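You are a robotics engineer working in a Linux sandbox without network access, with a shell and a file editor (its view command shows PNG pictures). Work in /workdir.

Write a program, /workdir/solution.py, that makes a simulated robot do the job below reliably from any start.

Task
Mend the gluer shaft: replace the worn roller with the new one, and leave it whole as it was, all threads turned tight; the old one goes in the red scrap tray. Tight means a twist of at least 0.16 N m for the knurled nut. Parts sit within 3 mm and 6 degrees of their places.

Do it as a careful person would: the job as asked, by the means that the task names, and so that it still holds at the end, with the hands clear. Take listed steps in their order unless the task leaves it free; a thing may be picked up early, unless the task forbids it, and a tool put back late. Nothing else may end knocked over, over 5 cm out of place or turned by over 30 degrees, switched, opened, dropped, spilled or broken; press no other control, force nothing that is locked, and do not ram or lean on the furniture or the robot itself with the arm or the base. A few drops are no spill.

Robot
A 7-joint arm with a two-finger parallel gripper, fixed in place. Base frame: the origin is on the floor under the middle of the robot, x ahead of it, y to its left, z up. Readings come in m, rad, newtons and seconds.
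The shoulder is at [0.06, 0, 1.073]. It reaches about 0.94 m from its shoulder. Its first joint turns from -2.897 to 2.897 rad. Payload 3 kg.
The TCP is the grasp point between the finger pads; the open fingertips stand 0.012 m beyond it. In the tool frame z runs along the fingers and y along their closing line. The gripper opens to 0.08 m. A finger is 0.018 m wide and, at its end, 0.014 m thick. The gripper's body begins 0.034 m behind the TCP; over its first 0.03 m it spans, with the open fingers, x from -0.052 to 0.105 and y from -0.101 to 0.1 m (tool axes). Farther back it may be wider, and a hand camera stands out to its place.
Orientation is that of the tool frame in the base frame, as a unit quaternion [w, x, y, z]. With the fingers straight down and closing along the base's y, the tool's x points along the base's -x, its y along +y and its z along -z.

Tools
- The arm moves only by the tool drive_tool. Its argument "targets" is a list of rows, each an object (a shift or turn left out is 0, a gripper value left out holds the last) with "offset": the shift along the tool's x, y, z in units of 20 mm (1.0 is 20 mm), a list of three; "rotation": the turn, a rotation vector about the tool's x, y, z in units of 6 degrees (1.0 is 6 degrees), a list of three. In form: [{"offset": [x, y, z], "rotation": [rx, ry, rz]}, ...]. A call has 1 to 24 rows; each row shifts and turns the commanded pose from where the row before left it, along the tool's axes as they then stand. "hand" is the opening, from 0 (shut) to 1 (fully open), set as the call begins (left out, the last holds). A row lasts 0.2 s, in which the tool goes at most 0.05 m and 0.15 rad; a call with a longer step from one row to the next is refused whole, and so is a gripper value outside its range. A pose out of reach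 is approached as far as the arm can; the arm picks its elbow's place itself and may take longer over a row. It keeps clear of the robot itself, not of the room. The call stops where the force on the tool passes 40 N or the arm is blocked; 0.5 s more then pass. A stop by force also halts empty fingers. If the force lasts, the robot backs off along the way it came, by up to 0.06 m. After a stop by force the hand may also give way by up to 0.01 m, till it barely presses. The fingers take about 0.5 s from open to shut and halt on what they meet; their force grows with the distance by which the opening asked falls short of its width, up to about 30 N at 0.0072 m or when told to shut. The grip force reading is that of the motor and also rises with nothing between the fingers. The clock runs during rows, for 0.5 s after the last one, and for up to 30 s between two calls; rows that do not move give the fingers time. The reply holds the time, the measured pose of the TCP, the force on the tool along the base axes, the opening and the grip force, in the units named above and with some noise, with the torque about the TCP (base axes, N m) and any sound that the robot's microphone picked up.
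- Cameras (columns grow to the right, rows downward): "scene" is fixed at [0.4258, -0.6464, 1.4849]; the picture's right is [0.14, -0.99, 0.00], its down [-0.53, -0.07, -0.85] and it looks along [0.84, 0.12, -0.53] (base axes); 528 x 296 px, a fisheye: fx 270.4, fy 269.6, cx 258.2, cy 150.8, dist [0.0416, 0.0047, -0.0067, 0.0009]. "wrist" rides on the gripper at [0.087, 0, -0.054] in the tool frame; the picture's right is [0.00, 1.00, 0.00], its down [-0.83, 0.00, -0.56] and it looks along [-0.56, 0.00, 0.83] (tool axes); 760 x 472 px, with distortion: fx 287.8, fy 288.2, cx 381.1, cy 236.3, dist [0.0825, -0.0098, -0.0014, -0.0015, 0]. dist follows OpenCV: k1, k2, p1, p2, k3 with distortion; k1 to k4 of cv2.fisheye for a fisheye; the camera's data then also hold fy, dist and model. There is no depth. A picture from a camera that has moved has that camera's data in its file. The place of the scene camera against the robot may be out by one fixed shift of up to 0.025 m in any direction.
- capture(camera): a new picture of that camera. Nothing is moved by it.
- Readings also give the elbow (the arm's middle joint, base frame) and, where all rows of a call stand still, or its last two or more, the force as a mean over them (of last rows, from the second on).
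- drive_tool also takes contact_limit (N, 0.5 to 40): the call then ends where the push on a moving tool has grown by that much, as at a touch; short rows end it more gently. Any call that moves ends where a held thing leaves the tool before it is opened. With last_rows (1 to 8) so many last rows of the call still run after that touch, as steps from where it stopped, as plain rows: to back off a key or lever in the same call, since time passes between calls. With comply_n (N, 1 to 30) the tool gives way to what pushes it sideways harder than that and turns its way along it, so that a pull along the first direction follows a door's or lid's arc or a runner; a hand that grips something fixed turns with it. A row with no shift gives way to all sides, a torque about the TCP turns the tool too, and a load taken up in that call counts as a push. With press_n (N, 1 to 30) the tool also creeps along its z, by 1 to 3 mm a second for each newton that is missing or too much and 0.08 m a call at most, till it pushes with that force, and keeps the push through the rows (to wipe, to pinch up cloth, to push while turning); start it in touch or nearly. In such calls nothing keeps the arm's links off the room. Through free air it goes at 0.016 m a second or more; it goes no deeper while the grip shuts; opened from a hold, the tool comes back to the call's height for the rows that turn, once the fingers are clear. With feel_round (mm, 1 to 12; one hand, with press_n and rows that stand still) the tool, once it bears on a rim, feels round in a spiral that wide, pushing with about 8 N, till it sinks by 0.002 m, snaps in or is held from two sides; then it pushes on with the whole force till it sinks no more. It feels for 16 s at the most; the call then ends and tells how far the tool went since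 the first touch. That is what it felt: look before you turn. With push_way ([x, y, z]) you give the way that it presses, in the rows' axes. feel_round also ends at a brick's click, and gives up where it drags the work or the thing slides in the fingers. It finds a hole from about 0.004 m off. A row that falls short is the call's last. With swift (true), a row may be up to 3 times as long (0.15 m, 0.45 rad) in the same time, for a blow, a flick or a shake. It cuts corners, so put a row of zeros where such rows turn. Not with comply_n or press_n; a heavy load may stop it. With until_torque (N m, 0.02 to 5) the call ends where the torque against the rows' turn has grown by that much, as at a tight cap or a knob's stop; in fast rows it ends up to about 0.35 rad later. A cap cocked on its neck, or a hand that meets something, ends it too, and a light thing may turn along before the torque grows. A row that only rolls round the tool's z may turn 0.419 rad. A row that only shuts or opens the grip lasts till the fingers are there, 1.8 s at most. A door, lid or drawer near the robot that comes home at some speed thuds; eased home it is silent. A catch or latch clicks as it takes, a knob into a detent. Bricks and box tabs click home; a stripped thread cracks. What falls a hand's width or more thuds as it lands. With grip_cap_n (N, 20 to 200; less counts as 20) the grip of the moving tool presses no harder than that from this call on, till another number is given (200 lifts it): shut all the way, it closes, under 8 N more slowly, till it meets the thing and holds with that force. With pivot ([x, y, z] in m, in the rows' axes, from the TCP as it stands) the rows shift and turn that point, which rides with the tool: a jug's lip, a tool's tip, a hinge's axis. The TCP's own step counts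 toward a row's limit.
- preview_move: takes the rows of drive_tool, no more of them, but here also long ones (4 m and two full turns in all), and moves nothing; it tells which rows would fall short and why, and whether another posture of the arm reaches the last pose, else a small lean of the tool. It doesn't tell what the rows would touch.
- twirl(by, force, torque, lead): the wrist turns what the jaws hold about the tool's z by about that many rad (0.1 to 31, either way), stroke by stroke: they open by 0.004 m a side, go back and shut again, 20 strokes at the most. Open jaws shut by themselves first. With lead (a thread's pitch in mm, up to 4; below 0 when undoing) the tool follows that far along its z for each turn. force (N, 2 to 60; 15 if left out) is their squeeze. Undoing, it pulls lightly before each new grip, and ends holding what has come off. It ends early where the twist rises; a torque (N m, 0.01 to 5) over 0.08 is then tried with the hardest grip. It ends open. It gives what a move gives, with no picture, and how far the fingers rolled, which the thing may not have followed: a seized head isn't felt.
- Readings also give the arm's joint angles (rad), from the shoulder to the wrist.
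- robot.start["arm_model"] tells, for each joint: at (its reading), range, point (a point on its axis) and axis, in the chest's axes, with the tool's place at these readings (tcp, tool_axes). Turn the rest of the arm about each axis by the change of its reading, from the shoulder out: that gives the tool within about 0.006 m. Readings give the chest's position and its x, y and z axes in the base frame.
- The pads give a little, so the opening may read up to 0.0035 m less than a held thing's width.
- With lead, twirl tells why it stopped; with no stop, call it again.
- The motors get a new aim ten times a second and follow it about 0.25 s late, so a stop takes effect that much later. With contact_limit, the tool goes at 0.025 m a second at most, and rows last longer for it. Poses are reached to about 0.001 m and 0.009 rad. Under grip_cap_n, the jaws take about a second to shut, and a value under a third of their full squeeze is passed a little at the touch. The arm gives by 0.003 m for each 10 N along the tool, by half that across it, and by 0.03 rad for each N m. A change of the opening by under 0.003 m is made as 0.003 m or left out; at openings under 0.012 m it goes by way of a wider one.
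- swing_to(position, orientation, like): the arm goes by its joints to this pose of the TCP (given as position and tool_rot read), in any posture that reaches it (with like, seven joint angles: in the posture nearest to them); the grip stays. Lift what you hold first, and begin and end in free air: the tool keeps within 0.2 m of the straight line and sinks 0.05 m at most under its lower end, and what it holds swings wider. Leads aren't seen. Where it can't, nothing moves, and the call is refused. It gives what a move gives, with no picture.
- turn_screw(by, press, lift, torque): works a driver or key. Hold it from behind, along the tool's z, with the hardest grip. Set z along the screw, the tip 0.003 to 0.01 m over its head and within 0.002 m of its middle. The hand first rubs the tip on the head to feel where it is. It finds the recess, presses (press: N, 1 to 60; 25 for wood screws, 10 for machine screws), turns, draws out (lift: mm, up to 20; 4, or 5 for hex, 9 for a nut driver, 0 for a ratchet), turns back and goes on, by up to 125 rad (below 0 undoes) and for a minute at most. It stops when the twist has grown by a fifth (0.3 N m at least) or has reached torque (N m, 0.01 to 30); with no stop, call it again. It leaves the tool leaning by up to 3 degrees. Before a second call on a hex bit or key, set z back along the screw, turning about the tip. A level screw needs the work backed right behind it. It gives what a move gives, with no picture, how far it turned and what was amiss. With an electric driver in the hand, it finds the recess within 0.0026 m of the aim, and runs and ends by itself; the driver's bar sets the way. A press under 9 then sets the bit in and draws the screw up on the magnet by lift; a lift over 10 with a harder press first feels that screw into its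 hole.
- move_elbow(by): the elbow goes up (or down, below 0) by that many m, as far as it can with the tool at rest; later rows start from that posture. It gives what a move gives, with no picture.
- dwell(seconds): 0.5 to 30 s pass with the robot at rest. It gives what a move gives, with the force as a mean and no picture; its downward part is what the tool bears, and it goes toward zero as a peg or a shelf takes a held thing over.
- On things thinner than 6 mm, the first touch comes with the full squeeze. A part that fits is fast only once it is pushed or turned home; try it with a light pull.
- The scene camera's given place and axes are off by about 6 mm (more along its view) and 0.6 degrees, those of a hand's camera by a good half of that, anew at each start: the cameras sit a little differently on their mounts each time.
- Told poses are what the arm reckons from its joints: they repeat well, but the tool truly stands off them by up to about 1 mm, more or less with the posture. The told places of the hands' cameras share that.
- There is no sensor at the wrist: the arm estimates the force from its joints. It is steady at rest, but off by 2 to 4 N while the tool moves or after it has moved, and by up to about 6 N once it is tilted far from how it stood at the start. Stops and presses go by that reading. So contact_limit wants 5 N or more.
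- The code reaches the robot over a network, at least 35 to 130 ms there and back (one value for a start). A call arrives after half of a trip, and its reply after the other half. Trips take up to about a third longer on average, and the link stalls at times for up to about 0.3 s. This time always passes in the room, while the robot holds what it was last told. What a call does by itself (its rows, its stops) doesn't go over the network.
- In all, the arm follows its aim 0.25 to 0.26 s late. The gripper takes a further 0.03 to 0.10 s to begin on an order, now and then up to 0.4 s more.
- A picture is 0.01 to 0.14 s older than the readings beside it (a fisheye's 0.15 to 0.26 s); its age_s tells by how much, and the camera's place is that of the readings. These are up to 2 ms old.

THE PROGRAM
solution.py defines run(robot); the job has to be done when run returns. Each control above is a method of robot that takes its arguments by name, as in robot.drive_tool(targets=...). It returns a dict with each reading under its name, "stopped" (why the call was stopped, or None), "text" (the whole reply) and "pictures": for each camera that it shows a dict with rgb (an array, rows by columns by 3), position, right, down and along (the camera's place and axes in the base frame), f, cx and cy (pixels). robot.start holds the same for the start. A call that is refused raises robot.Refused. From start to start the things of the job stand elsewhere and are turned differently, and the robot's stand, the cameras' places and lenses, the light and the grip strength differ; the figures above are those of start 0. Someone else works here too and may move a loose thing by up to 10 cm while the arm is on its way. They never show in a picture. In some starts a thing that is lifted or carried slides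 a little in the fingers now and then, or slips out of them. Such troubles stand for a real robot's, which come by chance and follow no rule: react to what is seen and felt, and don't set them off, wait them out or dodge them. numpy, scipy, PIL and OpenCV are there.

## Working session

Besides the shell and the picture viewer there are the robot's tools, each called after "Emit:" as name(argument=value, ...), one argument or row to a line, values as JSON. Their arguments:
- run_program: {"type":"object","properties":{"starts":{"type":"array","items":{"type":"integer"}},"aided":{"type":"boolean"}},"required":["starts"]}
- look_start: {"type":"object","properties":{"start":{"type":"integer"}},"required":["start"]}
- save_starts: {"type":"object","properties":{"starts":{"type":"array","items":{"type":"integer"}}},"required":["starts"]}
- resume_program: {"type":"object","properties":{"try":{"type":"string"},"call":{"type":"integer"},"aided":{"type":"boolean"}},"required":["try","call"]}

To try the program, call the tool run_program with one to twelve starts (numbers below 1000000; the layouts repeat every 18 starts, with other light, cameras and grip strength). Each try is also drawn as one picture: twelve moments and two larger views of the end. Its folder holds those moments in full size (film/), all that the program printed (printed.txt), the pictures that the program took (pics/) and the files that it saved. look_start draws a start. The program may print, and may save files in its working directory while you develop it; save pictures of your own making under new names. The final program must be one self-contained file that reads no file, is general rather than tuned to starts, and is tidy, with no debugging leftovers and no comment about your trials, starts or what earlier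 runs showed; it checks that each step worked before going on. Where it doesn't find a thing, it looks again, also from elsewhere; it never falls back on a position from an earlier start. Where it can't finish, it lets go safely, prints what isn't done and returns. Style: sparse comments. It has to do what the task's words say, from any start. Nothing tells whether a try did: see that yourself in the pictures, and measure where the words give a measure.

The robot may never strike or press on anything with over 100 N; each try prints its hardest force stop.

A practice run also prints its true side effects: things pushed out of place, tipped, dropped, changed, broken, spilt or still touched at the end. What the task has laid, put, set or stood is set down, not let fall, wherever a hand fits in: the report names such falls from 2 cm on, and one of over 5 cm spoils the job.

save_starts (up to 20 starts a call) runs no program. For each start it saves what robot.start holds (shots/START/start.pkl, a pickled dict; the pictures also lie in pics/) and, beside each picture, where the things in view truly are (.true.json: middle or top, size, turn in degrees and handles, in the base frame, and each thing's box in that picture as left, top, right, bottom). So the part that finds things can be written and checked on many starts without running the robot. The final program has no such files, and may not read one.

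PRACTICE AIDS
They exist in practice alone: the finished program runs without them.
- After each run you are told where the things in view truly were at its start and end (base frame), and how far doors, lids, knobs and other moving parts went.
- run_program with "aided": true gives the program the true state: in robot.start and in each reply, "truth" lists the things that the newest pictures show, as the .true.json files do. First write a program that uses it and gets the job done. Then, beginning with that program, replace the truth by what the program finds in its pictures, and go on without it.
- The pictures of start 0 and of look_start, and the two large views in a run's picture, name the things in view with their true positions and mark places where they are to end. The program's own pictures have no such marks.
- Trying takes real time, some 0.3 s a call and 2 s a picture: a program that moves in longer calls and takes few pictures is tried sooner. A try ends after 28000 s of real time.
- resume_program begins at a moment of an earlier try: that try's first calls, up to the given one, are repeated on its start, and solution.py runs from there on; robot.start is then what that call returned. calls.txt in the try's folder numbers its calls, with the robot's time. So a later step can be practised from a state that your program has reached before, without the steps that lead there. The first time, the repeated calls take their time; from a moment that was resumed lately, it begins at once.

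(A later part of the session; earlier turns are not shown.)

```bash
cd /workdir; cut -c1-215 runs/015_start2/log.txt | sed -n '150,420p' | grep -v "find_tray\|find_standing.*err \[ *-\?[01]\." | cut -c1-200; sed -n 28,36p runs/015_start2/calls.txt | cut -c1-400
```

```text
      find_on_shaft worn roller gap -0.07 true [0.675, 0.05, 0.829] -90.0 (0.3s)
#125 184.1 scrap.free.take_off.over_shaft.travel n=1  p=[0.6755, 0.0498, 0.9299] F=[-1.6, -0.3, -1.9] Tz=-0.01 w=0.0799 g=0.0 q3=0.033  
#126 184.9 scrap.free.take_off.over_shaft.square n=0  p=[0.6755, 0.0498, 0.9299] F=[-1.5, -0.4, -1.8] Tz=-0.01 w=0.0799 g=0.0 q3=0.033  
#128 189.4 scrap.free.take_off._ap.approach.travel n=18  p=[0.6724, 0.0516, 0.9306] F=[-1.7, -0.7, -0.7] Tz=0.07 w=0.0799 g=0.1 q3=0.03  
      approach worn roller [0.6748 0.0492 0.84  ] turn 2.35 lean 0.73 open 0.076 room 0.0705 spare 0.254
#129 190.5 scrap.free.take_off n=2  p=[0.6725, 0.0522, 0.8849] F=[-1.7, -0.9, 0.6] Tz=0.09 w=0.0799 g=0.0 q3=0.01  
#130 195.9 scrap.free.take_off.grip.feel n=24 {'contact_limit': 8} p=[0.673, 0.0517, 0.8375] F=[-2.1, -1.7, 0.2] Tz=0.32 w=0.0799 g=0.0 q3=-0.01  
#131 197.0 scrap.free.take_off.grip.feel n=2 {'contact_limit': 8} p=[0.6731, 0.0515, 0.8339] F=[-2.1, -1.1, -0.1] Tz=0.29 w=0.0799 g=0.1 q3=-0.042  
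#132 198.5 scrap.free.take_off.grip.shut_on.rest n=1 {'hand': 0.0, 'grip_cap_n': 200} p=[0.673, 0.0515, 0.8338] F=[-2.2, -0.9, -0.4] Tz=0.31 w=0.0552 g=28.5 q3=-0.042  
#133 200.9 scrap.free.take_off n=9 {'comply_n': 4} p=[0.6726, 0.0515, 0.9037] F=[-2.8, 0.2, -0.6] Tz=-0.01 w=0.0552 g=28.2 q3=-0.016  
#134 201.8 scrap.free.take_off n=1  p=[0.6724, 0.0519, 0.93] F=[-0.4, 0.6, -1.1] Tz=0.01 w=0.0552 g=27.8 q3=0.0  
      approach worn roller [ 0.7587 -0.1316  0.7661] None
#136 203.8 scrap.park._ap.approach.travel n=5  p=[0.6913, 0.2297, 0.9306] F=[-1.8, -1.3, -1.3] Tz=-0.02 w=0.0552 g=28.1 q3=0.131  
      approach worn roller [0.6936 0.2282 0.7621] turn 2.35 lean 0.73 open 0.076 room 0.0267 spare 0.177
#137 SHOT 18 scrap.park.scan.look
      find_held worn roller [0.6931 0.2285 0.9371] tilt [-0.1  0.1] share 0.95 err [-0.9 -0.5  0.1] yaw -0.0 truetilt 1 (0.1s)
#138 205.7 scrap.park.set_down n=4  p=[0.6929, 0.2292, 0.7891] F=[-1.3, -0.2, -1.3] Tz=0.01 w=0.0552 g=27.8 q3=0.045  
#139 209.9 scrap.park.set_down.feel n=18 {'contact_limit': 6} p=[0.6922, 0.2298, 0.7561] F=[-1.3, 0.9, 3.0] Tz=0.06 w=0.0552 g=28.2 q3=0.028  
#140 210.9 scrap.park.set_down.open.rest n=1 {'hand': 0.95} p=[0.6916, 0.2299, 0.7553] F=[-2.5, -1.0, 1.7] Tz=0.07 w=0.0762 g=0.1 q3=0.028  
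#141 212.7 scrap.park.set_down.rise n=6  p=[0.6922, 0.2297, 0.9307] F=[-1.7, 0.2, -2.1] Tz=0.11 w=0.0762 g=0.0 q3=0.117  
#142 SHOT 19 scrap.park.set_down.scan.look
#144 218.1 scrap.pick._ap.approach.travel n=18  p=[0.6956, 0.2285, 0.9306] F=[-0.8, -1.1, -0.4] Tz=-0.11 w=0.0762 g=0.0 q3=0.108  
      approach worn roller [0.6945 0.2285 0.7621] turn 0.02 lean 0.0 open 0.076 room 0.0408 spare 0.116
#145 SHOT 20 scrap.pick.scan.look
#146 220.2 scrap.pick n=4 {'hand': 0.95} p=[0.6952, 0.2283, 0.7981] F=[-0.6, 0.1, -0.1] Tz=0.06 w=0.0762 g=0.1 q3=0.089  
#147 SHOT 21 scrap.pick.scan.look
#148 225.4 scrap.pick.grip.feel n=21 {'contact_limit': 8} p=[0.6946, 0.2281, 0.7573] F=[-0.7, 0.6, 0.8] Tz=0.01 w=0.0762 g=0.1 q3=0.082  
#149 226.9 scrap.pick.grip.shut_on.rest n=1 {'hand': 0.0, 'grip_cap_n': 200} p=[0.6951, 0.2281, 0.758] F=[-2.0, -0.4, -0.3] Tz=-0.06 w=0.0552 g=27.9 q3=0.082  
#150 228.7 scrap.pick.rise n=6  p=[0.6952, 0.2279, 0.9314] F=[-1.3, -0.7, -2.1] Tz=-0.02 w=0.0552 g=28.1 q3=0.11  
#152 231.6 scrap._ap.approach.travel n=10  p=[0.7583, -0.1309, 0.9302] F=[-0.9, 0.0, -1.5] Tz=0.13 w=0.0552 g=27.8 q3=-0.143  
      approach worn roller [ 0.7591 -0.1298  0.7661] turn -0.34 lean 0.0 open 0.064 room 0.0125 spare 0.080
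#153 SHOT 22 scrap.scan.look
      find_held worn roller [ 0.7581 -0.1314  0.9348] tilt [-0.6  0.1] share 0.93 err [ 0.1 -0.4  0.8] yaw -0.2 truetilt 1 (0.1s)
#154 233.5 scrap.set_down n=4  p=[0.7596, -0.1317, 0.7953] F=[-1.4, -0.4, -1.3] Tz=-0.06 w=0.0552 g=27.8 q3=-0.119  
#155 237.7 scrap.set_down.feel n=18 {'contact_limit': 6} p=[0.7597, -0.1317, 0.7623] F=[-2.0, -0.2, 1.3] Tz=-0.08 w=0.0552 g=28.3 q3=-0.112  
#156 238.6 scrap.set_down.open.rest n=1 {'hand': 0.8} p=[0.7596, -0.1314, 0.7611] F=[-1.7, -0.7, 0.2] Tz=-0.04 w=0.0643 g=0.1 q3=-0.112  
#157 240.4 scrap.set_down.rise n=6  p=[0.7593, -0.1321, 0.9317] F=[-1.3, 0.2, -1.7] Tz=0.03 w=0.0643 g=0.1 q3=-0.14  
#158 SHOT 23 scrap.set_down.scan.look
#160 242.8 refit.fetch.pick._ap.approach.travel n=5  p=[0.6003, -0.077, 0.9315] F=[-1.8, -0.3, -1.4] Tz=-0.01 w=0.0643 g=0.0 q3=-0.087  
      approach new roller [ 0.6009 -0.0762  0.7621] turn 0.02 lean 0.0 open 0.076 room 0.0201 spare 0.242
#161 243.6 refit.fetch.pick.open.rest n=1 {'hand': 0.95} p=[0.6002, -0.0769, 0.9318] F=[-1.3, -0.2, -1.2] Tz=0.02 w=0.0762 g=0.0 q3=-0.087  
#162 SHOT 24 refit.fetch.pick.scan.look
      find_standing worn roller [ 0.7645 -0.1332  0.7621] share 0.91 err [ 4.5 -2.2 -3.9] yaw 0.5 truetilt 0 (0.1s)
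#163 245.6 refit.fetch.pick n=4 {'hand': 0.95} p=[0.6006, -0.0755, 0.804] F=[-2.2, -0.3, -1.7] Tz=0.04 w=0.0762 g=0.0 q3=-0.065  
#164 SHOT 25 refit.fetch.pick.scan.look
      find_standing worn roller [ 0.7727 -0.1364  0.7621] share 0.35 err [12.7 -5.4 -3.9] yaw -0.2 truetilt 0 (0.1s)
#165 250.8 refit.fetch.pick.grip.feel n=21 {'contact_limit': 8} p=[0.6001, -0.0754, 0.7643] F=[-1.0, -1.7, -0.6] Tz=-0.05 w=0.0762 g=0.0 q3=-0.054  
#166 253.0 refit.fetch.pick.grip.shut_on.rest n=1 {'hand': 0.0, 'grip_cap_n': 200} p=[0.5997, -0.0759, 0.7646] F=[0.2, 2.1, 1.6] Tz=-0.16 w=0.0552 g=28.2 q3=-0.047  
#167 254.8 refit.fetch.pick.rise n=6  p=[0.5993, -0.0762, 0.9319] F=[-1.1, -0.1, -2.0] Tz=-0.03 w=0.0552 g=28.0 q3=-0.079  
#169 256.2 refit.thread_on.over_shaft.travel n=4  p=[0.6752, 0.0488, 0.9321] F=[-1.4, -0.9, -1.9] Tz=0.1 w=0.0552 g=28.0 q3=0.021  
#170 257.1 refit.thread_on.over_shaft.square n=0  p=[0.6747, 0.0488, 0.9296] F=[-1.7, -0.6, -1.3] Tz=-0.06 w=0.0552 g=27.7 q3=0.024  
#171 SHOT 26 refit.thread_on.scan.look
      find_held new roller [0.6753 0.0487 0.9276] tilt [ 0.6 -0.2] share 0.93 err [-0.7 -0.3  0.6] yaw -0.3 truetilt 1 (0.1s)
      find_standing worn roller [ 0.7624 -0.1358  0.7621] share 0.91 err [ 2.4 -4.8 -3.9] yaw -0.1 truetilt 0 (0.1s)
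#173 259.0 refit.thread_on.over_shaft.travel n=2  p=[0.6746, 0.0493, 0.9303] F=[-2.3, -0.6, -1.8] Tz=0.12 w=0.0552 g=27.9 q3=-0.019  
#174 259.8 refit.thread_on.over_shaft.square n=0  p=[0.6746, 0.0493, 0.9301] F=[-2.2, -0.6, -1.8] Tz=0.12 w=0.0552 g=27.4 q3=-0.019  
#175 SHOT 27 refit.thread_on.scan.look
      find_held new roller [0.6753 0.049  0.9281] tilt [ 0.1 -0.3] share 0.92 err [ 0.3 -1.   0.1] yaw -0.2 truetilt 0 (0.1s)
      find_standing worn roller [ 0.7627 -0.1363  0.7621] share 0.91 err [ 2.7 -5.3 -3.9] yaw 0.1 truetilt 0 (0.1s)
#176 261.1 refit.thread_on n=1  p=[0.6737, 0.0495, 0.9166] F=[-1.2, -1.2, -1.6] Tz=0.1 w=0.0552 g=27.7 q3=-0.019  
#177 264.1 refit.thread_on.feel n=12 {'contact_limit': 8} p=[0.6741, 0.0493, 0.8926] F=[-0.6, -1.3, -0.8] Tz=-0.14 w=0.0552 g=27.8 q3=-0.017  
#178 265.7 refit.thread_on.press.rest n=5 {'press_n': 10, 'comply_n': 3} p=[0.674, 0.0495, 0.8713] F=[-2.0, -0.9, -0.6] Tz=-0.18 w=0.0552 g=27.9 q3=-0.017  
#179 268.2 refit.thread_on.feel n=10 {'contact_limit': 12} p=[0.6742, 0.0492, 0.8537] F=[-1.3, -0.6, 0.6] Tz=0.05 w=0.0552 g=28.6 q3=-0.017  
#180 269.2 refit.thread_on.open.rest n=1 {'hand': 0.9000000000000001} p=[0.6742, 0.0492, 0.8538] F=[-1.3, -0.4, 1.3] Tz=0.04 w=0.0721 g=0.1 q3=-0.017  
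#181 270.2 refit.thread_on n=2 {'hand': 1.0} p=[0.6735, 0.0492, 0.9012] F=[-1.3, -0.2, -1.0] Tz=-0.1 w=0.0799 g=0.1 q3=-0.017  
#182 SHOT 28 refit.gap.look
      find_on_shaft new roller gap -0.15 true [0.675, 0.05, 0.829] -90.0 (0.3s)
#183 271.7 refit.fetch.pick._ap.approach.travel.rise n=2  p=[0.6738, 0.0496, 0.9317] F=[-0.9, -1.4, -1.5] Tz=0.07 w=0.0799 g=0.0 q3=-0.019  
#185 273.6 refit.fetch.pick._ap.approach.travel n=5  p=[0.5004, 0.0864, 0.931] F=[-1.8, -1.0, -0.5] Tz=-0.05 w=0.0799 g=0.0 q3=0.061  
      approach spacer sleeve [0.5004 0.0863 0.7661] turn 0.02 lean 0.0 open 0.052000000000000005 room 0.0748 spare 0.335
#186 SHOT 29 refit.fetch.pick.scan.look
      find_standing worn roller [ 0.7657 -0.1365  0.7621] share 0.88 err [ 5.7 -5.5 -3.9] yaw -0.1 truetilt 0 (0.1s)
#187 275.6 refit.fetch.pick n=4 {'hand': 0.65} p=[0.5011, 0.0861, 0.7982] F=[-1.1, -2.1, -1.1] Tz=-0.13 w=0.0519 g=0.0 q3=0.044  
#188 SHOT 30 refit.fetch.pick.scan.look
#189 280.8 refit.fetch.pick.grip.feel n=21 {'contact_limit': 8} p=[0.501, 0.0868, 0.7577] F=[-1.5, 0.0, 0.2] Tz=0.03 w=0.0519 g=0.1 q3=0.026  
#190 282.3 refit.fetch.pick.grip.shut_on.rest n=1 {'hand': 0.0, 'grip_cap_n': 200} p=[0.5005, 0.0869, 0.7578] F=[-2.6, -0.8, -1.2] Tz=0.03 w=0.0319 g=28.5 q3=0.026  
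#191 284.0 refit.fetch.pick.rise n=6  p=[0.5008, 0.0862, 0.9314] F=[-1.6, -1.5, -0.9] Tz=-0.13 w=0.0319 g=27.7 q3=0.072  
#193 286.4 refit.thread_on.over_shaft.travel n=5  p=[0.6755, 0.0502, 0.9313] F=[-2.1, -0.9, -0.4] Tz=-0.04 w=0.0319 g=27.4 q3=0.014  
#194 287.2 refit.thread_on.over_shaft.square n=0  p=[0.6748, 0.0499, 0.9302] F=[-1.2, -0.8, -0.5] Tz=0.04 w=0.0319 g=26.9 q3=0.014  
#195 SHOT 31 refit.thread_on.scan.look
      find_held spacer sleeve [0.6735 0.05   0.9389] tilt [0.3 0.1] share 0.75 err [-0.5  0.   0.9] yaw -0.0 truetilt 0 (0.2s)
      find_standing worn roller [ 0.7623 -0.1355  0.7621] share 0.88 err [ 2.3 -4.5 -3.9] yaw -1.1 truetilt 0 (0.1s)
#196 288.7 refit.thread_on n=1  p=[0.6759, 0.0495, 0.9107] F=[-1.8, 0.1, -1.5] Tz=0.0 w=0.0319 g=28.3 q3=0.014  
#197 291.6 refit.thread_on.feel n=12 {'contact_limit': 8} p=[0.6762, 0.0499, 0.8866] F=[-1.7, -0.8, -1.4] Tz=-0.06 w=0.0319 g=28.0 q3=0.014  
#198 293.2 refit.thread_on.press.rest n=5 {'press_n': 10, 'comply_n': 3} p=[0.676, 0.05, 0.8643] F=[-3.1, -0.8, -0.3] Tz=-0.07 w=0.0319 g=27.5 q3=0.014  
#199 294.8 refit.thread_on.feel n=5 {'contact_limit': 12} p=[0.6763, 0.0499, 0.858] F=[-1.2, -0.5, 5.0] Tz=0.01 w=0.0319 g=27.4 q3=0.012  
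#200 296.2 refit.thread_on.open.rest n=1 {'hand': 0.6} p=[0.6761, 0.0499, 0.8579] F=[-1.6, -0.5, -0.6] Tz=0.01 w=0.0479 g=0.1 q3=0.012  
#201 297.2 refit.thread_on n=2 {'hand': 1.0} p=[0.676, 0.0499, 0.9002] F=[-2.1, -1.1, -1.2] Tz=0.02 w=0.0799 g=0.1 q3=0.014  
#202 SHOT 32 refit.gap.look
      find_on_shaft spacer sleeve gap 0.66 true [0.675, 0.05, 0.853] -90.0 (0.4s)
#203 298.8 refit.fetch.pick._ap.approach.travel.rise n=2  p=[0.676, 0.05, 0.9297] F=[-0.8, -1.1, -0.7] Tz=-0.16 w=0.0799 g=0.1 q3=0.014  
#205 301.2 refit.fetch.pick._ap.approach.travel n=5  p=[0.5848, 0.2026, 0.929] F=[-0.9, -0.9, -0.8] Tz=-0.04 w=0.0799 g=0.0 q3=0.148  
      approach knurled nut [0.5846 0.2043 0.7541] turn 0.02 lean 0.0 open 0.06 room 0.0402 spare 0.224
#206 SHOT 33 refit.fetch.pick.scan.look
#207 303.6 refit.fetch.pick n=4 {'hand': 0.75} p=[0.5847, 0.2024, 0.7933] F=[-1.1, -0.3, -0.1] Tz=-0.13 w=0.0599 g=0.1 q3=0.108  
#208 SHOT 34 refit.fetch.pick.scan.look
#209 308.7 refit.fetch.pick.grip.feel n=21 {'contact_limit': 8} p=[0.5841, 0.203, 0.7532] F=[-2.0, -0.6, 1.0] Tz=-0.02 w=0.0599 g=0.0 q3=0.089  
#210 310.2 refit.fetch.pick.grip.shut_on.rest n=1 {'hand': 0.0, 'grip_cap_n': 200} p=[0.5841, 0.203, 0.7532] F=[-2.0, -0.6, 0.9] Tz=-0.02 w=0.0391 g=27.9 q3=0.089  
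#211 311.9 refit.fetch.pick.rise n=6  p=[0.584, 0.2026, 0.9302] F=[-2.5, -0.5, -0.6] Tz=-0.09 w=0.0391 g=28.2 q3=0.154  
#213 313.6 refit.thread_on.over_shaft.travel n=5  p=[0.676, 0.0475, 0.9306] F=[-1.7, -0.7, -2.0] Tz=0.0 w=0.0391 g=28.2 q3=0.021  
#214 314.4 refit.thread_on.over_shaft.square n=0  p=[0.6746, 0.0489, 0.9303] F=[-0.8, -1.2, -1.2] Tz=-0.03 w=0.0391 g=27.8 q3=0.019  
#215 SHOT 35 refit.thread_on.scan.look
      find_held knurled nut [0.6748 0.0489 0.9317] tilt [ 0.2 -0.2] share 0.88 err [-1.2 -0.1  0.7] yaw 0.0 truetilt 0 (0.2s)
      find_standing worn roller [ 0.7625 -0.1355  0.7621] share 0.88 err [ 2.5 -4.5 -3.9] yaw -0.6 truetilt 0 (0.1s)
#216 315.6 refit.thread_on n=1  p=[0.6748, 0.0488, 0.9059] F=[-1.3, -0.7, -2.5] Tz=0.0 w=0.0391 g=28.0 q3=0.019  
#217 316.8 refit.thread_on.feel n=3 {'contact_limit': 8} p=[0.6746, 0.0488, 0.9008] F=[-1.0, -2.2, -1.9] Tz=0.1 w=0.0391 g=28.3 q3=0.019  
#218 318.4 refit.thread_on.press.rest n=5 {'press_n': 6, 'comply_n': 3} p=[0.6744, 0.0494, 0.8905] F=[-2.6, -0.3, 3.1] Tz=0.08 w=0.0389 g=27.9 q3=0.019  
#219 319.8 refit.thread_on.open.rest n=1 {'hand': 0.7} p=[0.6743, 0.0494, 0.8904] F=[-0.6, -0.9, 0.2] Tz=0.11 w=0.0559 g=0.0 q3=0.019  
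#220 SHOT 36 refit.gap.look
      find_on_shaft knurled nut gap 10.91 true [0.675, 0.05, 0.884] 47.0 (0.0s)
#221 SHOT 37 tighten.gap.look
      find_on_shaft knurled nut gap 11.02 true [0.675, 0.05, 0.884] 47.0 (0.0s)
#222 321.1 tighten.reach_nut.over_shaft.travel.rise n=2  p=[0.6741, 0.0495, 0.9282] F=[-1.4, -1.3, -0.8] Tz=-0.05 w=0.0559 g=0.0 q3=0.021  
#224 321.9 tighten.reach_nut.over_shaft.travel n=1  p=[0.6753, 0.0495, 0.9279] F=[-1.3, -0.8, -0.3] Tz=-0.06 w=0.0559 g=0.0 q3=0.021  
#225 322.7 tighten.reach_nut.over_shaft.square n=0  p=[0.6753, 0.0495, 0.9304] F=[-1.5, -1.0, -1.1] Tz=-0.06 w=0.0559 g=0.0 q3=0.021  
#226 327.5 tighten.reach_nut.feel n=21 {'contact_limit': 8} p=[0.6751, 0.0489, 0.888] F=[-1.7, 0.1, 0.0] Tz=-0.01 w=0.0559 g=0.0 q3=0.019  
#227 328.3 tighten.reach_nut n=1  p=[0.6751, 0.0488, 0.8882] F=[-1.4, 0.3, -0.1] Tz=0.0 w=0.0559 g=0.0 q3=0.019  
#228 330.7 tighten.stroke n=9  p=[0.675, 0.0489, 0.8888] F=[-1.2, -0.2, -0.3] Tz=0.08 w=0.0559 g=0.0 q3=0.588  
#229 331.7 tighten.stroke.shut_on.rest n=1 {'hand': 0.0, 'grip_cap_n': 30} p=[0.6747, 0.0494, 0.8888] F=[-2.3, 0.9, 0.5] Tz=-0.01 w=0.0398 g=27.9 q3=0.586  
#230 334.9 tighten.stroke n=13  p=[0.6749, 0.049, 0.8877] F=[-2.3, 0.6, 2.1] Tz=0.04 w=0.0398 g=28.4 q3=-0.244  
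#231 335.9 tighten.stroke.open.rest n=1 {'hand': 0.6499999999999999} p=[0.675, 0.049, 0.8869] F=[-0.9, -0.2, -0.6] Tz=0.04 w=0.0517 g=0.1 q3=-0.243  
#232 SHOT 38 tighten.gap.look
      find_on_shaft knurled nut gap 9.67 true [0.675, 0.05, 0.883] 128.0 (0.1s)
#233 339.2 tighten.stroke n=13  p=[0.675, 0.0492, 0.8873] F=[-1.6, -0.5, -0.6] Tz=-0.04 w=0.0517 g=0.1 q3=0.565  
#234 340.2 tighten.stroke.shut_on.rest n=1 {'hand': 0.0, 'grip_cap_n': 30} p=[0.6749, 0.0494, 0.8872] F=[-0.5, -0.7, -1.0] Tz=-0.05 w=0.0395 g=28.1 q3=0.564  
#235 343.4 tighten.stroke n=13  p=[0.6749, 0.0495, 0.8859] F=[-2.7, 0.4, -0.1] Tz=0.14 w=0.0395 g=28.3 q3=-0.276  
#236 344.3 tighten.stroke.open.rest n=1 {'hand': 0.6499999999999999} p=[0.675, 0.0495, 0.8859] F=[-2.1, -0.1, 0.1] Tz=0.15 w=0.0515 g=0.1 q3=-0.274  
#237 SHOT 39 tighten.gap.look
      find_on_shaft knurled nut gap 8.16 true [0.675, 0.05, 0.882] -156.0 (0.1s)
#238 347.7 tighten.stroke n=13  p=[0.6749, 0.0496, 0.886] F=[-1.6, -1.2, -0.7] Tz=-0.03 w=0.0515 g=0.1 q3=0.578  
#239 348.6 tighten.stroke.shut_on.rest n=1 {'hand': 0.0, 'grip_cap_n': 30} p=[0.6747, 0.0495, 0.8859] F=[-1.6, -0.4, 0.2] Tz=-0.02 w=0.0391 g=27.6 q3=0.576  
#240 351.8 tighten.stroke n=13  p=[0.675, 0.0491, 0.8851] F=[-2.9, 0.0, 1.6] Tz=-0.23 w=0.0391 g=28.1 q3=-0.271  
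#241 352.8 tighten.stroke.open.rest n=1 {'hand': 0.6499999999999999} p=[0.675, 0.0489, 0.8849] F=[-1.9, -0.2, -0.3] Tz=-0.03 w=0.0519 g=0.0 q3=-0.269  
#242 356.0 tighten.stroke n=13  p=[0.6751, 0.0491, 0.884] F=[-1.8, -0.9, -1.1] Tz=-0.05 w=0.0519 g=0.1 q3=0.585  
#243 357.4 tighten.stroke.shut_on.rest n=1 {'hand': 0.0, 'grip_cap_n': 30} p=[0.675, 0.0494, 0.8844] F=[-1.3, 0.6, -1.0] Tz=-0.07 w=0.0398 g=27.7 q3=0.583  
#244 360.6 tighten.stroke n=13  p=[0.6748, 0.0493, 0.8834] F=[-1.0, -1.2, -0.4] Tz=-0.2 w=0.0398 g=28.0 q3=-0.265  
#245 361.6 tighten.stroke.open.rest n=1 {'hand': 0.6499999999999999} p=[0.6748, 0.0493, 0.8834] F=[-0.8, -1.5, -0.6] Tz=-0.17 w=0.0517 g=0.0 q3=-0.264  
#246 364.8 tighten.stroke n=13  p=[0.6751, 0.0488, 0.8829] F=[-1.7, -1.2, -0.2] Tz=-0.16 w=0.0517 g=0.1 q3=0.565  
#247 365.8 tighten.stroke.shut_on.rest n=1 {'hand': 0.0, 'grip_cap_n': 30} p=[0.6749, 0.0495, 0.8832] F=[-2.5, 0.5, -0.5] Tz=-0.14 w=0.0386 g=28.4 q3=0.565  
#248 368.9 tighten.stroke n=13  p=[0.675, 0.0497, 0.8821] F=[-0.9, 1.0, 0.3] Tz=-0.08 w=0.0385 g=28.1 q3=-0.281  
#249 369.9 tighten.stroke.open.rest n=1 {'hand': 0.6499999999999999} p=[0.675, 0.0493, 0.882] F=[-1.3, -0.1, 0.1] Tz=-0.04 w=0.0515 g=0.0 q3=-0.279  
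#250 373.2 tighten.stroke n=13  p=[0.6748, 0.0489, 0.8818] F=[-1.0, -1.3, -0.9] Tz=0.06 w=0.0515 g=0.2 q3=0.585  
#251 374.1 tighten.stroke.shut_on.rest n=1 {'hand': 0.0, 'grip_cap_n': 30} p=[0.6747, 0.0493, 0.882] F=[-1.8, -0.9, -0.7] Tz=0.07 w=0.0398 g=28.6 q3=0.585  
#252 377.3 tighten.stroke n=13  p=[0.6752, 0.0491, 0.8809] F=[-0.7, 0.3, -0.1] Tz=-0.07 w=0.0398 g=27.9 q3=-0.274  
#253 378.4 tighten.stroke.open.rest n=1 {'hand': 0.6499999999999999} p=[0.6752, 0.049, 0.8808] F=[-1.9, 0.7, -0.1] Tz=-0.05 w=0.0517 g=0.1 q3=-0.272  
#254 381.5 tighten.stroke n=13  p=[0.6745, 0.0493, 0.8802] F=[-1.5, 0.9, -0.5] Tz=-0.03 w=0.0517 g=0.0 q3=0.565  
#255 383.0 tighten.stroke.shut_on.rest n=1 {'hand': 0.0, 'grip_cap_n': 30} p=[0.6744, 0.0492, 0.88] F=[-0.8, -0.2, -0.6] Tz=0.0 w=0.0386 g=28.0 q3=0.564  
#256 386.3 tighten.stroke n=13  p=[0.675, 0.0489, 0.8792] F=[-2.3, 0.9, -0.7] Tz=-0.06 w=0.0386 g=27.9 q3=-0.29  
#257 387.3 tighten.stroke.open.rest n=1 {'hand': 0.6499999999999999} p=[0.6751, 0.0488, 0.8792] F=[-1.9, 0.3, -0.9] Tz=-0.1 w=0.0517 g=0.1 q3=-0.29  
#258 SHOT 40 tighten.gap.look
      find_on_shaft knurled nut gap 1.23 true [0.675, 0.05, 0.875] -134.0 (0.0s)
#259 390.6 tighten.stroke n=13  p=[0.6747, 0.0497, 0.879] F=[-2.2, 0.1, -1.1] Tz=0.05 w=0.0517 g=0.1 q3=0.578  
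#260 391.6 tighten.stroke.shut_on.rest n=1 {'hand': 0.0, 'grip_cap_n': 30} p=[0.6746, 0.0493, 0.879] F=[-1.6, -0.5, -0.5] Tz=0.06 w=0.0398 g=27.3 q3=0.578  
#261 393.4 tighten.stroke n=6  p=[0.675, 0.0494, 0.8785] F=[-2.0, 0.2, -0.4] Tz=-0.05 w=0.0398 g=28.2 q3=0.164  
#262 394.3 tighten.stroke.open.rest n=1 {'hand': 0.6499999999999999} p=[0.6752, 0.0493, 0.8787] F=[-2.6, -0.4, 0.1] Tz=-0.04 w=0.0517 g=0.2 q3=0.166  
#263 SHOT 41 tighten.gap.look
      find_on_shaft knurled nut gap 0.45 true [0.675, 0.05, 0.874] 91.0 (0.0s)
#264 396.0 tighten.snug n=5  p=[0.6753, 0.0489, 0.8784] F=[-0.9, -0.8, 0.4] Tz=-0.1 w=0.0517 g=0.1 q3=0.461  
#265 396.8 tighten.snug.turn_to n=1  p=[0.6752, 0.0493, 0.878] F=[-0.8, -0.8, -0.7] Tz=-0.04 w=0.0517 g=0.1 q3=0.438  
#266 397.6 tighten.snug.turn_to n=1  p=[0.6753, 0.0489, 0.878] F=[-1.9, -1.7, -0.7] Tz=-0.16 w=0.0517 g=0.0 q3=0.421  
#267 398.4 tighten.snug.turn_to n=1  p=[0.6753, 0.0489, 0.878] F=[-1.8, -0.6, -0.3] Tz=-0.12 w=0.0517 g=0.1 q3=0.4  
#268 399.3 tighten.snug.turn_to n=1  p=[0.6751, 0.0497, 0.8779] F=[-2.4, -0.8, -0.7] Tz=-0.03 w=0.0517 g=0.1 q3=0.38  
#269 400.8 tighten.snug.shut_on.rest n=1 {'hand': 0.0, 'grip_cap_n': 30} p=[0.675, 0.0495, 0.878] F=[-2.7, -1.3, -1.0] Tz=0.0 w=0.0393 g=28.2 q3=0.38  
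#270 401.6 tighten.snug.turn_to n=1  p=[0.675, 0.0495, 0.878] F=[-0.9, 0.1, -1.2] Tz=-0.07 w=0.0393 g=28.0 q3=0.363  
#271 402.3 tighten.snug.turn_to n=1  p=[0.675, 0.0495, 0.878] F=[-1.7, -0.5, -0.6] Tz=-0.18 w=0.0393 g=28.5 q3=0.342  
#272 403.1 tighten.snug.turn_to n=1  p=[0.675, 0.0495, 0.8779] F=[-1.7, -0.4, -0.7] Tz=-0.09 w=0.0393 g=27.9 q3=0.323  
#273 403.9 tighten.snug.turn_to n=1  p=[0.6751, 0.0495, 0.8779] F=[-1.2, -0.9, -0.7] Tz=0.04 w=0.0393 g=28.3 q3=0.304  
#274 404.6 tighten.snug.turn_to n=1  p=[0.6751, 0.0495, 0.8779] F=[-1.2, -0.8, -0.5] Tz=0.1 w=0.0393 g=28.3 q3=0.286  
#275 405.4 tighten.snug.turn_to n=1  p=[0.6751, 0.0495, 0.8779] F=[-0.7, -2.4, -0.9] Tz=0.25 w=0.0393 g=28.1 q3=0.267  
#276 406.2 tighten.snug.turn_to n=1  p=[0.6751, 0.0495, 0.8779] F=[-1.2, -0.5, 1.0] Tz=-0.01 w=0.0393 g=27.6 q3=0.248  
#277 407.0 tighten.snug.turn_to n=1  p=[0.675, 0.0492, 0.8778] F=[-1.9, -1.1, 0.7] Tz=0.16 w=0.0396 g=27.9 q3=0.229  
#278 407.8 tighten.snug.turn_to n=1  p=[0.6752, 0.0497, 0.8778] F=[-0.8, -1.1, 0.7] Tz=0.14 w=0.0398 g=27.9 q3=0.211  
#279 408.5 tighten.snug.turn_to n=1  p=[0.6749, 0.049, 0.8778] F=[-1.1, -1.5, -0.2] Tz=0.27 w=0.0393 g=27.6 q3=0.192  
#280 409.5 tighten.snug.steady_twist.rest n=2  p=[0.6749, 0.049, 0.8778] F=[-1.8, -2.9, -0.3] Tz=0.23 w=0.0393 g=28.0 q3=0.19  
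#281 410.5 tighten.snug.steady_twist.rest n=2  p=[0.6749, 0.049, 0.8778] F=[-1.8, -3.3, -0.2] Tz=0.23 w=0.0393 g=27.8 q3=0.19  
#282 411.5 tighten.snug.steady_twist.rest n=2  p=[0.6749, 0.049, 0.8778] F=[-1.8, -3.2, -0.2] Tz=0.23 w=0.0393 g=27.9 q3=0.19  
#283 412.5 tighten.snug.open.rest n=1 {'hand': 0.6499999999999999} p=[0.675, 0.0491, 0.8778] F=[-1.4, -1.7, 0.1] Tz=0.09 w=0.0524 g=0.0 q3=0.19  
#284 413.4 tighten.snug.steady_twist.rest n=2  p=[0.6749, 0.049, 0.8778] F=[-1.3, -1.5, 0.0] Tz=0.09 w=0.0524 g=0.1 q3=0.19  
#285 414.6 tighten.snug.steady_twist.rest n=2  p=[0.6749, 0.049, 0.8778] F=[-1.4, -1.7, 0.0] Tz=0.09 w=0.0524 g=0.1 q3=0.19  
#286 415.5 tighten.snug.steady_twist.rest n=2  p=[0.6749, 0.049, 0.8778] F=[-1.3, -1.7, 0.0] Tz=0.09 w=0.0524 g=0.2 q3=0.19  
#287 417.1 tighten.snug n=4  p=[0.6747, 0.0487, 0.8779] F=[-2.2, 0.3, -0.4] Tz=0.15 w=0.0524 g=0.0 q3=0.463  
#288 417.8 tighten.snug.turn_to n=1  p=[0.6747, 0.0499, 0.8776] F=[-1.8, -0.6, -0.5] Tz=-0.02 w=0.0524 g=0.2 q3=0.442  
#289 418.7 tighten.snug.turn_to n=1  p=[0.6749, 0.0492, 0.8776] F=[-2.5, -0.6, -0.8] Tz=0.1 w=0.0524 g=0.1 q3=0.422  
#290 419.5 tighten.snug.turn_to n=1  p=[0.6748, 0.0492, 0.8787] F=[-1.3, -1.1, -0.1] Tz=0.11 w=0.0524 g=0.2 q3=0.405  
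#291 420.3 tighten.snug.turn_to n=1  p=[0.6747, 0.0484, 0.8782] F=[-1.3, -1.1, -1.1] Tz=0.06 w=0.0524 g=0.1 q3=0.384  
#292 421.2 tighten.snug.shut_on.rest n=1 {'hand': 0.0, 'grip_cap_n': 30} p=[0.6751, 0.0491, 0.8782] F=[-0.8, -1.0, -0.5] Tz=0.06 w=0.0396 g=28.6 q3=0.384  
#293 422.0 tighten.snug.turn_to n=1  p=[0.675, 0.0493, 0.8782] F=[-1.8, -1.3, -0.2] Tz=0.12 w=0.0391 g=28.1 q3=0.365  
#294 422.8 tighten.snug.turn_to n=1  p=[0.675, 0.0492, 0.8782] F=[-1.7, -1.0, -1.0] Tz=0.64 w=0.0388 g=27.8 q3=0.349  
#295 423.8 tighten.snug.steady_twist.rest n=2  p=[0.675, 0.0492, 0.8783] F=[0.2, -0.9, -1.1] Tz=0.61 w=0.0386 g=28.4 q3=0.349  
#296 424.8 tighten.snug.steady_twist.rest n=2  p=[0.675, 0.0492, 0.8783] F=[0.2, -0.7, -1.0] Tz=0.63 w=0.0386 g=28.1 q3=0.349  
#297 425.7 tighten.snug.steady_twist.rest n=2  p=[0.675, 0.0492, 0.8783] F=[-0.1, -1.0, -1.1] Tz=0.57 w=0.0386 g=28.1 q3=0.349  
#298 426.7 tighten.snug.open.rest n=1 {'hand': 0.6499999999999999} p=[0.675, 0.0493, 0.8783] F=[-1.6, -0.8, -0.1] Tz=-0.11 w=0.0517 g=0.1 q3=0.346  
#299 427.7 tighten.snug.steady_twist.rest n=2  p=[0.675, 0.0492, 0.8783] F=[-1.7, -1.0, -0.1] Tz=-0.11 w=0.0517 g=0.0 q3=0.346  
#300 428.8 tighten.snug.steady_twist.rest n=2  p=[0.675, 0.0492, 0.8783] F=[-1.6, -0.9, -0.1] Tz=-0.1 w=0.0517 g=0.1 q3=0.346  
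#301 429.7 tighten.snug.steady_twist.rest n=2  p=[0.675, 0.0492, 0.8783] F=[-1.6, -0.7, 0.0] Tz=-0.11 w=0.0517 g=0.1 q3=0.346  
#302 SHOT 42 tighten.gap.look
      find_on_shaft knurled nut gap 0.06 true [0.675, 0.05, 0.874] 44.0 (0.0s)
#303 430.9 check_tray.search.rise n=2  p=[0.675, 0.0491, 0.9306] F=[-1.6, -0.8, -0.6] Tz=0.13 w=0.0517 g=0.0 q3=0.375  
#304 431.8 check_tray.search.open.rest n=1 {'hand': 1.0} p=[0.675, 0.049, 0.9313] F=[-0.5, -1.3, -0.3] Tz=0.12 w=0.0797 g=0.2 q3=0.375  
#306 435.8 check_tray.search.travel n=16  p=[0.7007, -0.1199, 0.9912] F=[-1.1, -0.6, 0.2] Tz=-0.09 w=0.0797 g=0.0 q3=-0.009  
#307 SHOT 43 check_tray.search.scan.look
#308 436.8 finish.open.rest n=1 {'hand': 1.0} p=[0.7007, -0.1201, 0.9913] F=[-1.0, 0.2, -0.1] Tz=-0.05 w=0.0797 g=0.0 q3=-0.01  
#309 437.6 finish n=1  p=[0.7007, -0.1201, 0.9913] F=[-0.9, 0.1, -0.1] Tz=-0.05 w=0.0797 g=0.0 q3=-0.01  
>>> The new roller is on the shaft, the nut is tight and the worn roller is in the scrap tray.
cpu 17.240842354
28 35.1 s drive_tool
29 36.7 s drive_tool
30 37.7 s drive_tool
31 40.9 s drive_tool
32 41.8 s drive_tool
33 45.0 s drive_tool
34 46.0 s drive_tool
35 49.2 s drive_tool
36 50.1 s drive_tool
```

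```bash
cd /workdir; for r in 014_start21 014_start28 014_start34 013_start4; do echo $r; grep -A34 "cal_low" runs/$r/log.txt | grep "w=0.05" | head -16 | awk '{print $5}' | tr '\n' ' '; echo; done
```

```text
014_start21
0.8779] 0.8784] 0.8794] 0.8794] 0.8809] 0.8807] 0.8825] 0.8818] 0.8835] 0.8828] 0.8851] 0.885] 0.886] 0.886] 0.887] 
014_start28
0.8786] 0.8782] 0.88] 0.8799] 0.8812] 0.8812] 0.8825] 0.882] 0.8835] 0.8837] 0.8848] 0.8844] 0.8868] 0.8864] 0.8874] 
014_start34
0.8784] 0.8784] 0.8797] 0.8798] 0.881] 0.8815] 0.8826] 0.8827] 0.884] 0.8834] 0.8846] 0.8851] 0.8861] 0.8862] 0.8872] 
013_start4
grep: runs/013_start4/log.txt: No such file or directory
```

```bash
cd /workdir; grep -il "crack\|strip" runs/*/printed.txt runs/*/log.txt 2>/dev/null; for r in runs/00[3-9]* runs/01[0-2]*; do echo $r; grep -o "T[z]\?=\[\?[-0-9., ]*\]\?" $r/printed.txt | awk -F'[ ,=\\]\\[]+' '{v=$(NF-1); if($NF!="")v=$NF; if(v<0)v=-v; if(v>m)m=v} END{print "   max",m}'; done; grep -h "twirl" runs/*/printed.txt | cut -c1-420 | head -14
```

```text
runs/003_start2
   max 
runs/004_start2
   max 
runs/005_start2
   max 
runs/006_start2
   max 
runs/007_start9
   max 
runs/008_start2
   max 
runs/009_start2
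   max 
runs/010_start2
   max 0.16
runs/011_start2
   max 0.2
runs/012_start2
   max 0.15
```

```bash
cd /workdir; for r in runs/00[5-9]* runs/01[0-2]*; do echo == $r; tail -5 $r/printed.txt | cut -c1-260; grep -n "twirl\|until_torque" $r/solution.py | head -4 | cut -c1-200; done
```

```text
== runs/005_start2
t=152.4 p=[0.6744, 0.0499, 0.8797] F=[-1.9, -0.9, -0.5] w=0.0393 g=0.0 st=None [([0.675, 0.05, 0.829], -90.0, 0)]
t=154.3 p=[0.6746, 0.0487, 0.9296] F=[-1.2, -0.1, -1.2] w=0.0393 g=0.1 st=None
t=156.7 p=[0.6795, 0.04, 0.8529] F=[-1.5, -2.7, 1.4] w=0.0393 g=0.4 st=stopped in row 4: the force on the tool passed its limit at 98 N (the readings are from after the stop); the commanded pose is now the measured one
time: 157.6 | position: [0.6795, 0.0404, 0.8531] | tool_rot: [0.016, 0.796, 0.605, 0.011] | ft_force: [-1.9, -0.1, 1.3] | torque: [0.07, 0.14, 0.07] | grip_width: 0.0395 | grip_force: 0.0 | out of reach, approached as far as the arm can: row 1 (row 1: joint 7 
t=158.6 p=[0.6799, 0.04, 0.8529] F=[0.8, -1.3, 2.2] w=0.0661 g=0.0 st=None
== runs/006_start2
t=137.9 p=[0.5694, 0.22, 0.7745] F=[-1.9, 0.7, -0.9] w=0.0319 g=27.8 st=
t=139.6 p=[0.5699, 0.2193, 0.7556] F=[-2.4, -0.6, -0.8] w=0.0319 g=28.0 st=stopped in row 1: the force on the tool changed by [([0.571, 0.22, 0.753], -90.0, 0)]
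t=140.8 p=[0.5687, 0.2195, 0.7555] F=[-1.4, 0.4, -0.8] w=0.0799 g=0.0 st=
t=148.7 p=[0.674, 0.0503, 0.8582] F=[-2.0, -0.5, 0.5] w=0.0799 g=0.0 st=
t=150.1 p=[0.6746, 0.0509, 0.8505] F=[-1.4, 0.9, -0.5] w=0.0799 g=0.0 st=stopped in row 1: the force on the tool changed by
== runs/007_start9
== runs/008_start2
t=187.5 p=[0.6021, -0.0752, 0.7617] F=[-1.3, -0.8, -0.8] w=0.0799 g=0.1 st=
t=189.0 p=[0.6009, -0.0753, 0.7618] F=[-2.6, -0.8, -0.6] w=0.0553 g=27.7 st= [([0.601, -0.075, 0.751], -86.0, 0)]
t=190.5 p=[0.6005, -0.0751, 0.929] F=[-1.8, -0.7, -1.6] w=0.0553 g=28.0 st= [([0.6, -0.075, 0.919], -86.0, 0)]
t=192.7 p=[0.6754, 0.0493, 0.9291] F=[-1.9, -0.2, -1.3] w=0.0553 g=27.9 st= [([0.675, 0.05, 0.919], -150.0, 0)]
t=193.6 p=[0.6756, 0.0493, 0.9114] F=[-1.6, -0.9, -2.0] w=0.0553 g=27.9 st= [([0.675, 0.05, 0.901], -150.0, 0)]
== runs/009_start2
      t=231.9 p=[0.6741, 0.0509, 0.9117] F=[-0.1, -0.2, -1.9] w=0.0553 g=28.0 st= [([0.674, 0.051, 0.901], -130.0, 0)]
(0.003, 0) 0 t=235.1 p=[0.6768, 0.0505, 0.8849] F=[-1.9, 0.3, -0.6] w=0.0553 g=28.4 st=stopped in row 2: the force on the tool changed by [-0.04, -0.1, -0.04] [([0.676, 0.051, 0.874], -150.0, 1)]
      t=236.3 p=[0.6765, 0.0505, 0.9125] F=[-2.1, -0.7, -2.1] w=0.0553 g=27.6 st= [([0.676, 0.051, 0.902], -150.0, 1)]
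(0.0, 0.003) 0 t=239.2 p=[0.6754, 0.0524, 0.8864] F=[-1.6, -3.2, 1.4] w=0.0553 g=27.7 st=stopped in row 2: the force on the tool changed by [0.04, -0.11, -0.05] [([0.675, 0.053, 0.876], -150.0, 1)]
      t=240.3 p=[0.6749, 0.0535, 0.9111] F=[-1.4, -0.3, -2.4] w=0.0553 g=27.5 st= [([0.675, 0.054, 0.901], -150.0, 1)]
== runs/010_start2
    t=235.2 p=[0.6758, 0.0494, 0.8582] F=[0.1, -4.7, 3.9] T=[-0.2, -0.1, -0.04]  [([0.675, 0.05, 0.848], -150.0, 1)]
0 (0, 0) 3 [0.6745, 0.0503, 0.8882]
    t=240.6 p=[0.676, 0.0493, 0.8798] F=[0.5, -1.6, -1.0] T=[-0.06, -0.08, 0.03]  the force on the tool  [([0.675, 0.05, 0.87], -147.0, 1)]
0 (0, 0) 7 [0.6755, 0.05, 0.8897]
    t=245.5 p=[0.6766, 0.0493, 0.8823] F=[-1.9, -0.5, 0.8] T=[0.1, -0.07, 0.08]  the force on the tool  [([0.676, 0.05, 0.873], -142.0, 2)]
== runs/011_start2
joints allow a turn about the tool's z of: [5.236, -1.571]
chest position: [-0.0, -0.0, 1.073]
chest axes: [[1.0, 0.0, 0.0], [0.0, 1.0, 0.0001], [0.0, -0.0001, 1.0]]
stopped in row 2: the torque grew by the amount asked; the commanded pose is now the measured one
   t=268.9 p=[0.6752, 0.0497, 0.8811] F=[-2.3, -1.0, -0.4] T=-0.05  [([0.675, 0.05, 0.881], 122.0, 0)]
95:        r = a.call('drive_tool', targets=rows, press_n=6, until_torque=0.15); a.sync(); print(b3(r, 'nut'), r['joint angles'][6])
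== runs/012_start2
-140.3 -139.3 [0.67, 0.59, 0.58] [0.3, -4.2, -1.3] [] []
-144.3 -143.6 [0.51, 0.49, 0.49] [3.2, -4.9, -0.4] [] []
-148.3 -147.8 [0.42, 0.48, 0.48] [-2.1, -5.3, 0.5] [] []
-152.3 -151.8 [0.29, 0.29, 0.29] [-0.7, -5.6, -0.2] [] []
-156.4 -156.2 [-0.19, -0.36, -0.35] [-4.3, -4.7, 0.2] [] []
```

```bash
cd /workdir; tail -45 runs/012_start2/printed.txt | cut -c1-200; sed -n '/^def run/,$p' runs/012_start2/solution.py | tail -30; grep -ho "stopped in row [0-9]*: [^;]*; [a-z ]*" runs/01[45]*/log.txt runs/01*/printed.txt | sed 's/row [0-9]*//' | sort | uniq -c | sort -rn | head
```

```text
20.1 20.1 [0.1, 0.1, 0.09] [-1.2, -3.9, -0.3] [] []
16.1 16.0 [-0.1, -0.11, -0.11] [-1.8, -2.6, -0.8] [] []
12.1 11.8 [0.09, 0.09, 0.09] [-1.2, -4.9, 1.2] [] []
8.1 8.1 [0.18, 0.17, 0.17] [-1.5, -3.5, -0.7] [] []
4.1 4.0 [0.02, 0.01, 0.01] [-1.9, -3.4, 1.0] [] []
0.1 -0.1 [0.07, 0.06, 0.06] [-1.4, -4.8, -0.5] [] []
-3.9 -4.1 [0.12, 0.12, 0.11] [-1.5, -3.9, 0.7] [] []
-8.0 -8.1 [0.08, 0.08, 0.08] [-1.2, -4.8, 0.4] [] []
-12.0 -12.1 [-0.03, -0.02, -0.02] [-1.2, -3.4, 0.1] [] []
-16.0 -16.0 [-0.1, -0.11, -0.12] [-2.6, -2.4, 0.3] [] []
-20.0 -20.1 [0.01, -0.01, -0.02] [-1.5, -3.4, 0.5] [] []
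-24.0 -23.8 [0.01, 0.01, -0.01] [-0.8, -3.1, 0.2] [] []
-28.0 -28.1 [0.2, 0.2, 0.2] [0.0, -4.7, 0.8] [] []
-32.0 -32.2 [0.09, 0.09, 0.08] [0.0, -4.4, 0.1] [] []
-36.0 -36.0 [0.23, 0.22, 0.22] [-0.6, -4.0, -0.8] [] []
-40.0 -40.2 [0.09, 0.1, 0.09] [-1.3, -4.0, -0.1] [] []
-44.1 -44.2 [-0.08, -0.07, -0.08] [-0.7, -4.0, 0.1] [] []
-48.1 -48.4 [-0.01, -0.02, -0.02] [-0.9, -3.3, -0.2] [] []
-52.1 -52.3 [0.11, 0.1, 0.1] [-2.0, -3.8, -0.8] [] []
-56.1 -56.2 [0.07, 0.08, 0.07] [-0.9, -4.2, 0.4] [] []
-60.1 -60.4 [0.0, 0.01, 0.0] [-0.8, -3.4, 0.6] [] []
-64.1 -64.2 [-0.06, -0.06, -0.06] [0.0, -4.7, -0.5] [] []
-68.1 -68.2 [0.15, 0.16, 0.15] [-0.8, -3.8, -1.1] [] []
-72.1 -72.3 [0.04, 0.04, 0.04] [-0.2, -4.3, -0.5] [] []
-76.1 -76.4 [0.13, 0.18, 0.18] [1.2, -5.0, -0.8] [] []
-80.1 -80.4 [-0.11, -0.11, -0.12] [0.2, -4.3, -0.5] [] []
-84.2 -84.5 [-0.05, -0.05, -0.05] [0.2, -3.9, -0.1] [] []
-88.2 -88.2 [0.02, 0.02, 0.02] [-2.0, -4.8, 0.1] [] []
-92.2 -92.3 [-0.06, -0.05, -0.05] [-1.1, -4.0, -0.8] [] []
-96.2 -96.2 [0.02, 0.02, 0.02] [-0.9, -3.6, -0.3] [] []
-100.2 -100.3 [0.04, 0.04, 0.05] [0.5, -4.4, -0.7] [] []
-104.2 -104.3 [0.01, 0.0, 0.0] [-0.2, -3.6, -1.6] [] []
-108.2 -108.1 [0.06, 0.05, 0.05] [0.1, -4.2, -0.3] [] []
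-112.2 -112.4 [0.24, 0.23, 0.23] [-0.8, -4.2, 0.0] [] []
-116.2 -116.4 [0.1, 0.09, 0.09] [-0.5, -2.9, 0.2] [] []
-120.3 -119.9 [0.19, 0.19, 0.19] [-0.1, -4.0, 0.0] [] []
-124.3 -123.9 [0.16, 0.14, 0.13] [0.5, -5.1, -0.4] [] []
-128.3 -127.7 [0.28, 0.28, 0.28] [-0.4, -2.7, -0.1] [] []
-132.3 -131.8 [0.25, 0.23, 0.21] [-1.6, -2.9, -0.5] [] []
-136.3 -136.0 [0.28, 0.3, 0.27] [-0.9, -5.5, -0.3] [] []
-140.3 -139.3 [0.67, 0.59, 0.58] [0.3, -4.2, -1.3] [] []
-144.3 -143.6 [0.51, 0.49, 0.49] [3.2, -4.9, -0.4] [] []
-148.3 -147.8 [0.42, 0.48, 0.48] [-2.1, -5.3, 0.5] [] []
-152.3 -151.8 [0.29, 0.29, 0.29] [-0.7, -5.6, -0.2] [] []
-156.4 -156.2 [-0.19, -0.36, -0.35] [-4.3, -4.7, 0.2] [] []
def run(robot):
    a = Arm(robot)
    s = np.array([0.675, 0.05, 0.0]); Z = np.array([0, 0, 1.0])
    a.grip(0.06)
    z = 0.8825
    hi = bearing(s) + 3.0
    for k in range(4):
        a.move(s + z * Z, hi, turn=0.4); a.grip(0)
        d = 4.8
        z -= d / 6.283 * 0.00175
        r = a.move(s + z * Z, hi - d, turn=0.4); print(b3(r, 'nut'))
        a.grip(0.05)
    a.move(s + z * Z, hi, turn=0.4); a.grip(0)
    n = 0
    for k in range(60):
        d = 0.3 if k < 7 else 0.07
        z -= d / 6.283 * 0.00175
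        r = a.move(s + z * Z, a.yaw - d, turn=0.4)
        R = quat_to_mat(r['tool_rot'])
        ts = [r['torque'][2]] + [robot.dwell(seconds=0.5)['torque'][2] for _ in range(2)]
        print(round(np.degrees(a.yaw), 1), round(np.degrees(np.arctan2(-R[0, 1], R[1, 1])), 1), ts, r['ft_force'], tru(r, 'nut'), [l for l in r['text'].split('\n') if 'sound' in l or 'heard' in l])
        if np.mean(ts) > 0.8: n += 1
        if n > 5: break
      4 stopped in : the torque grew by the amount asked; the commanded pose is now the measured one
```

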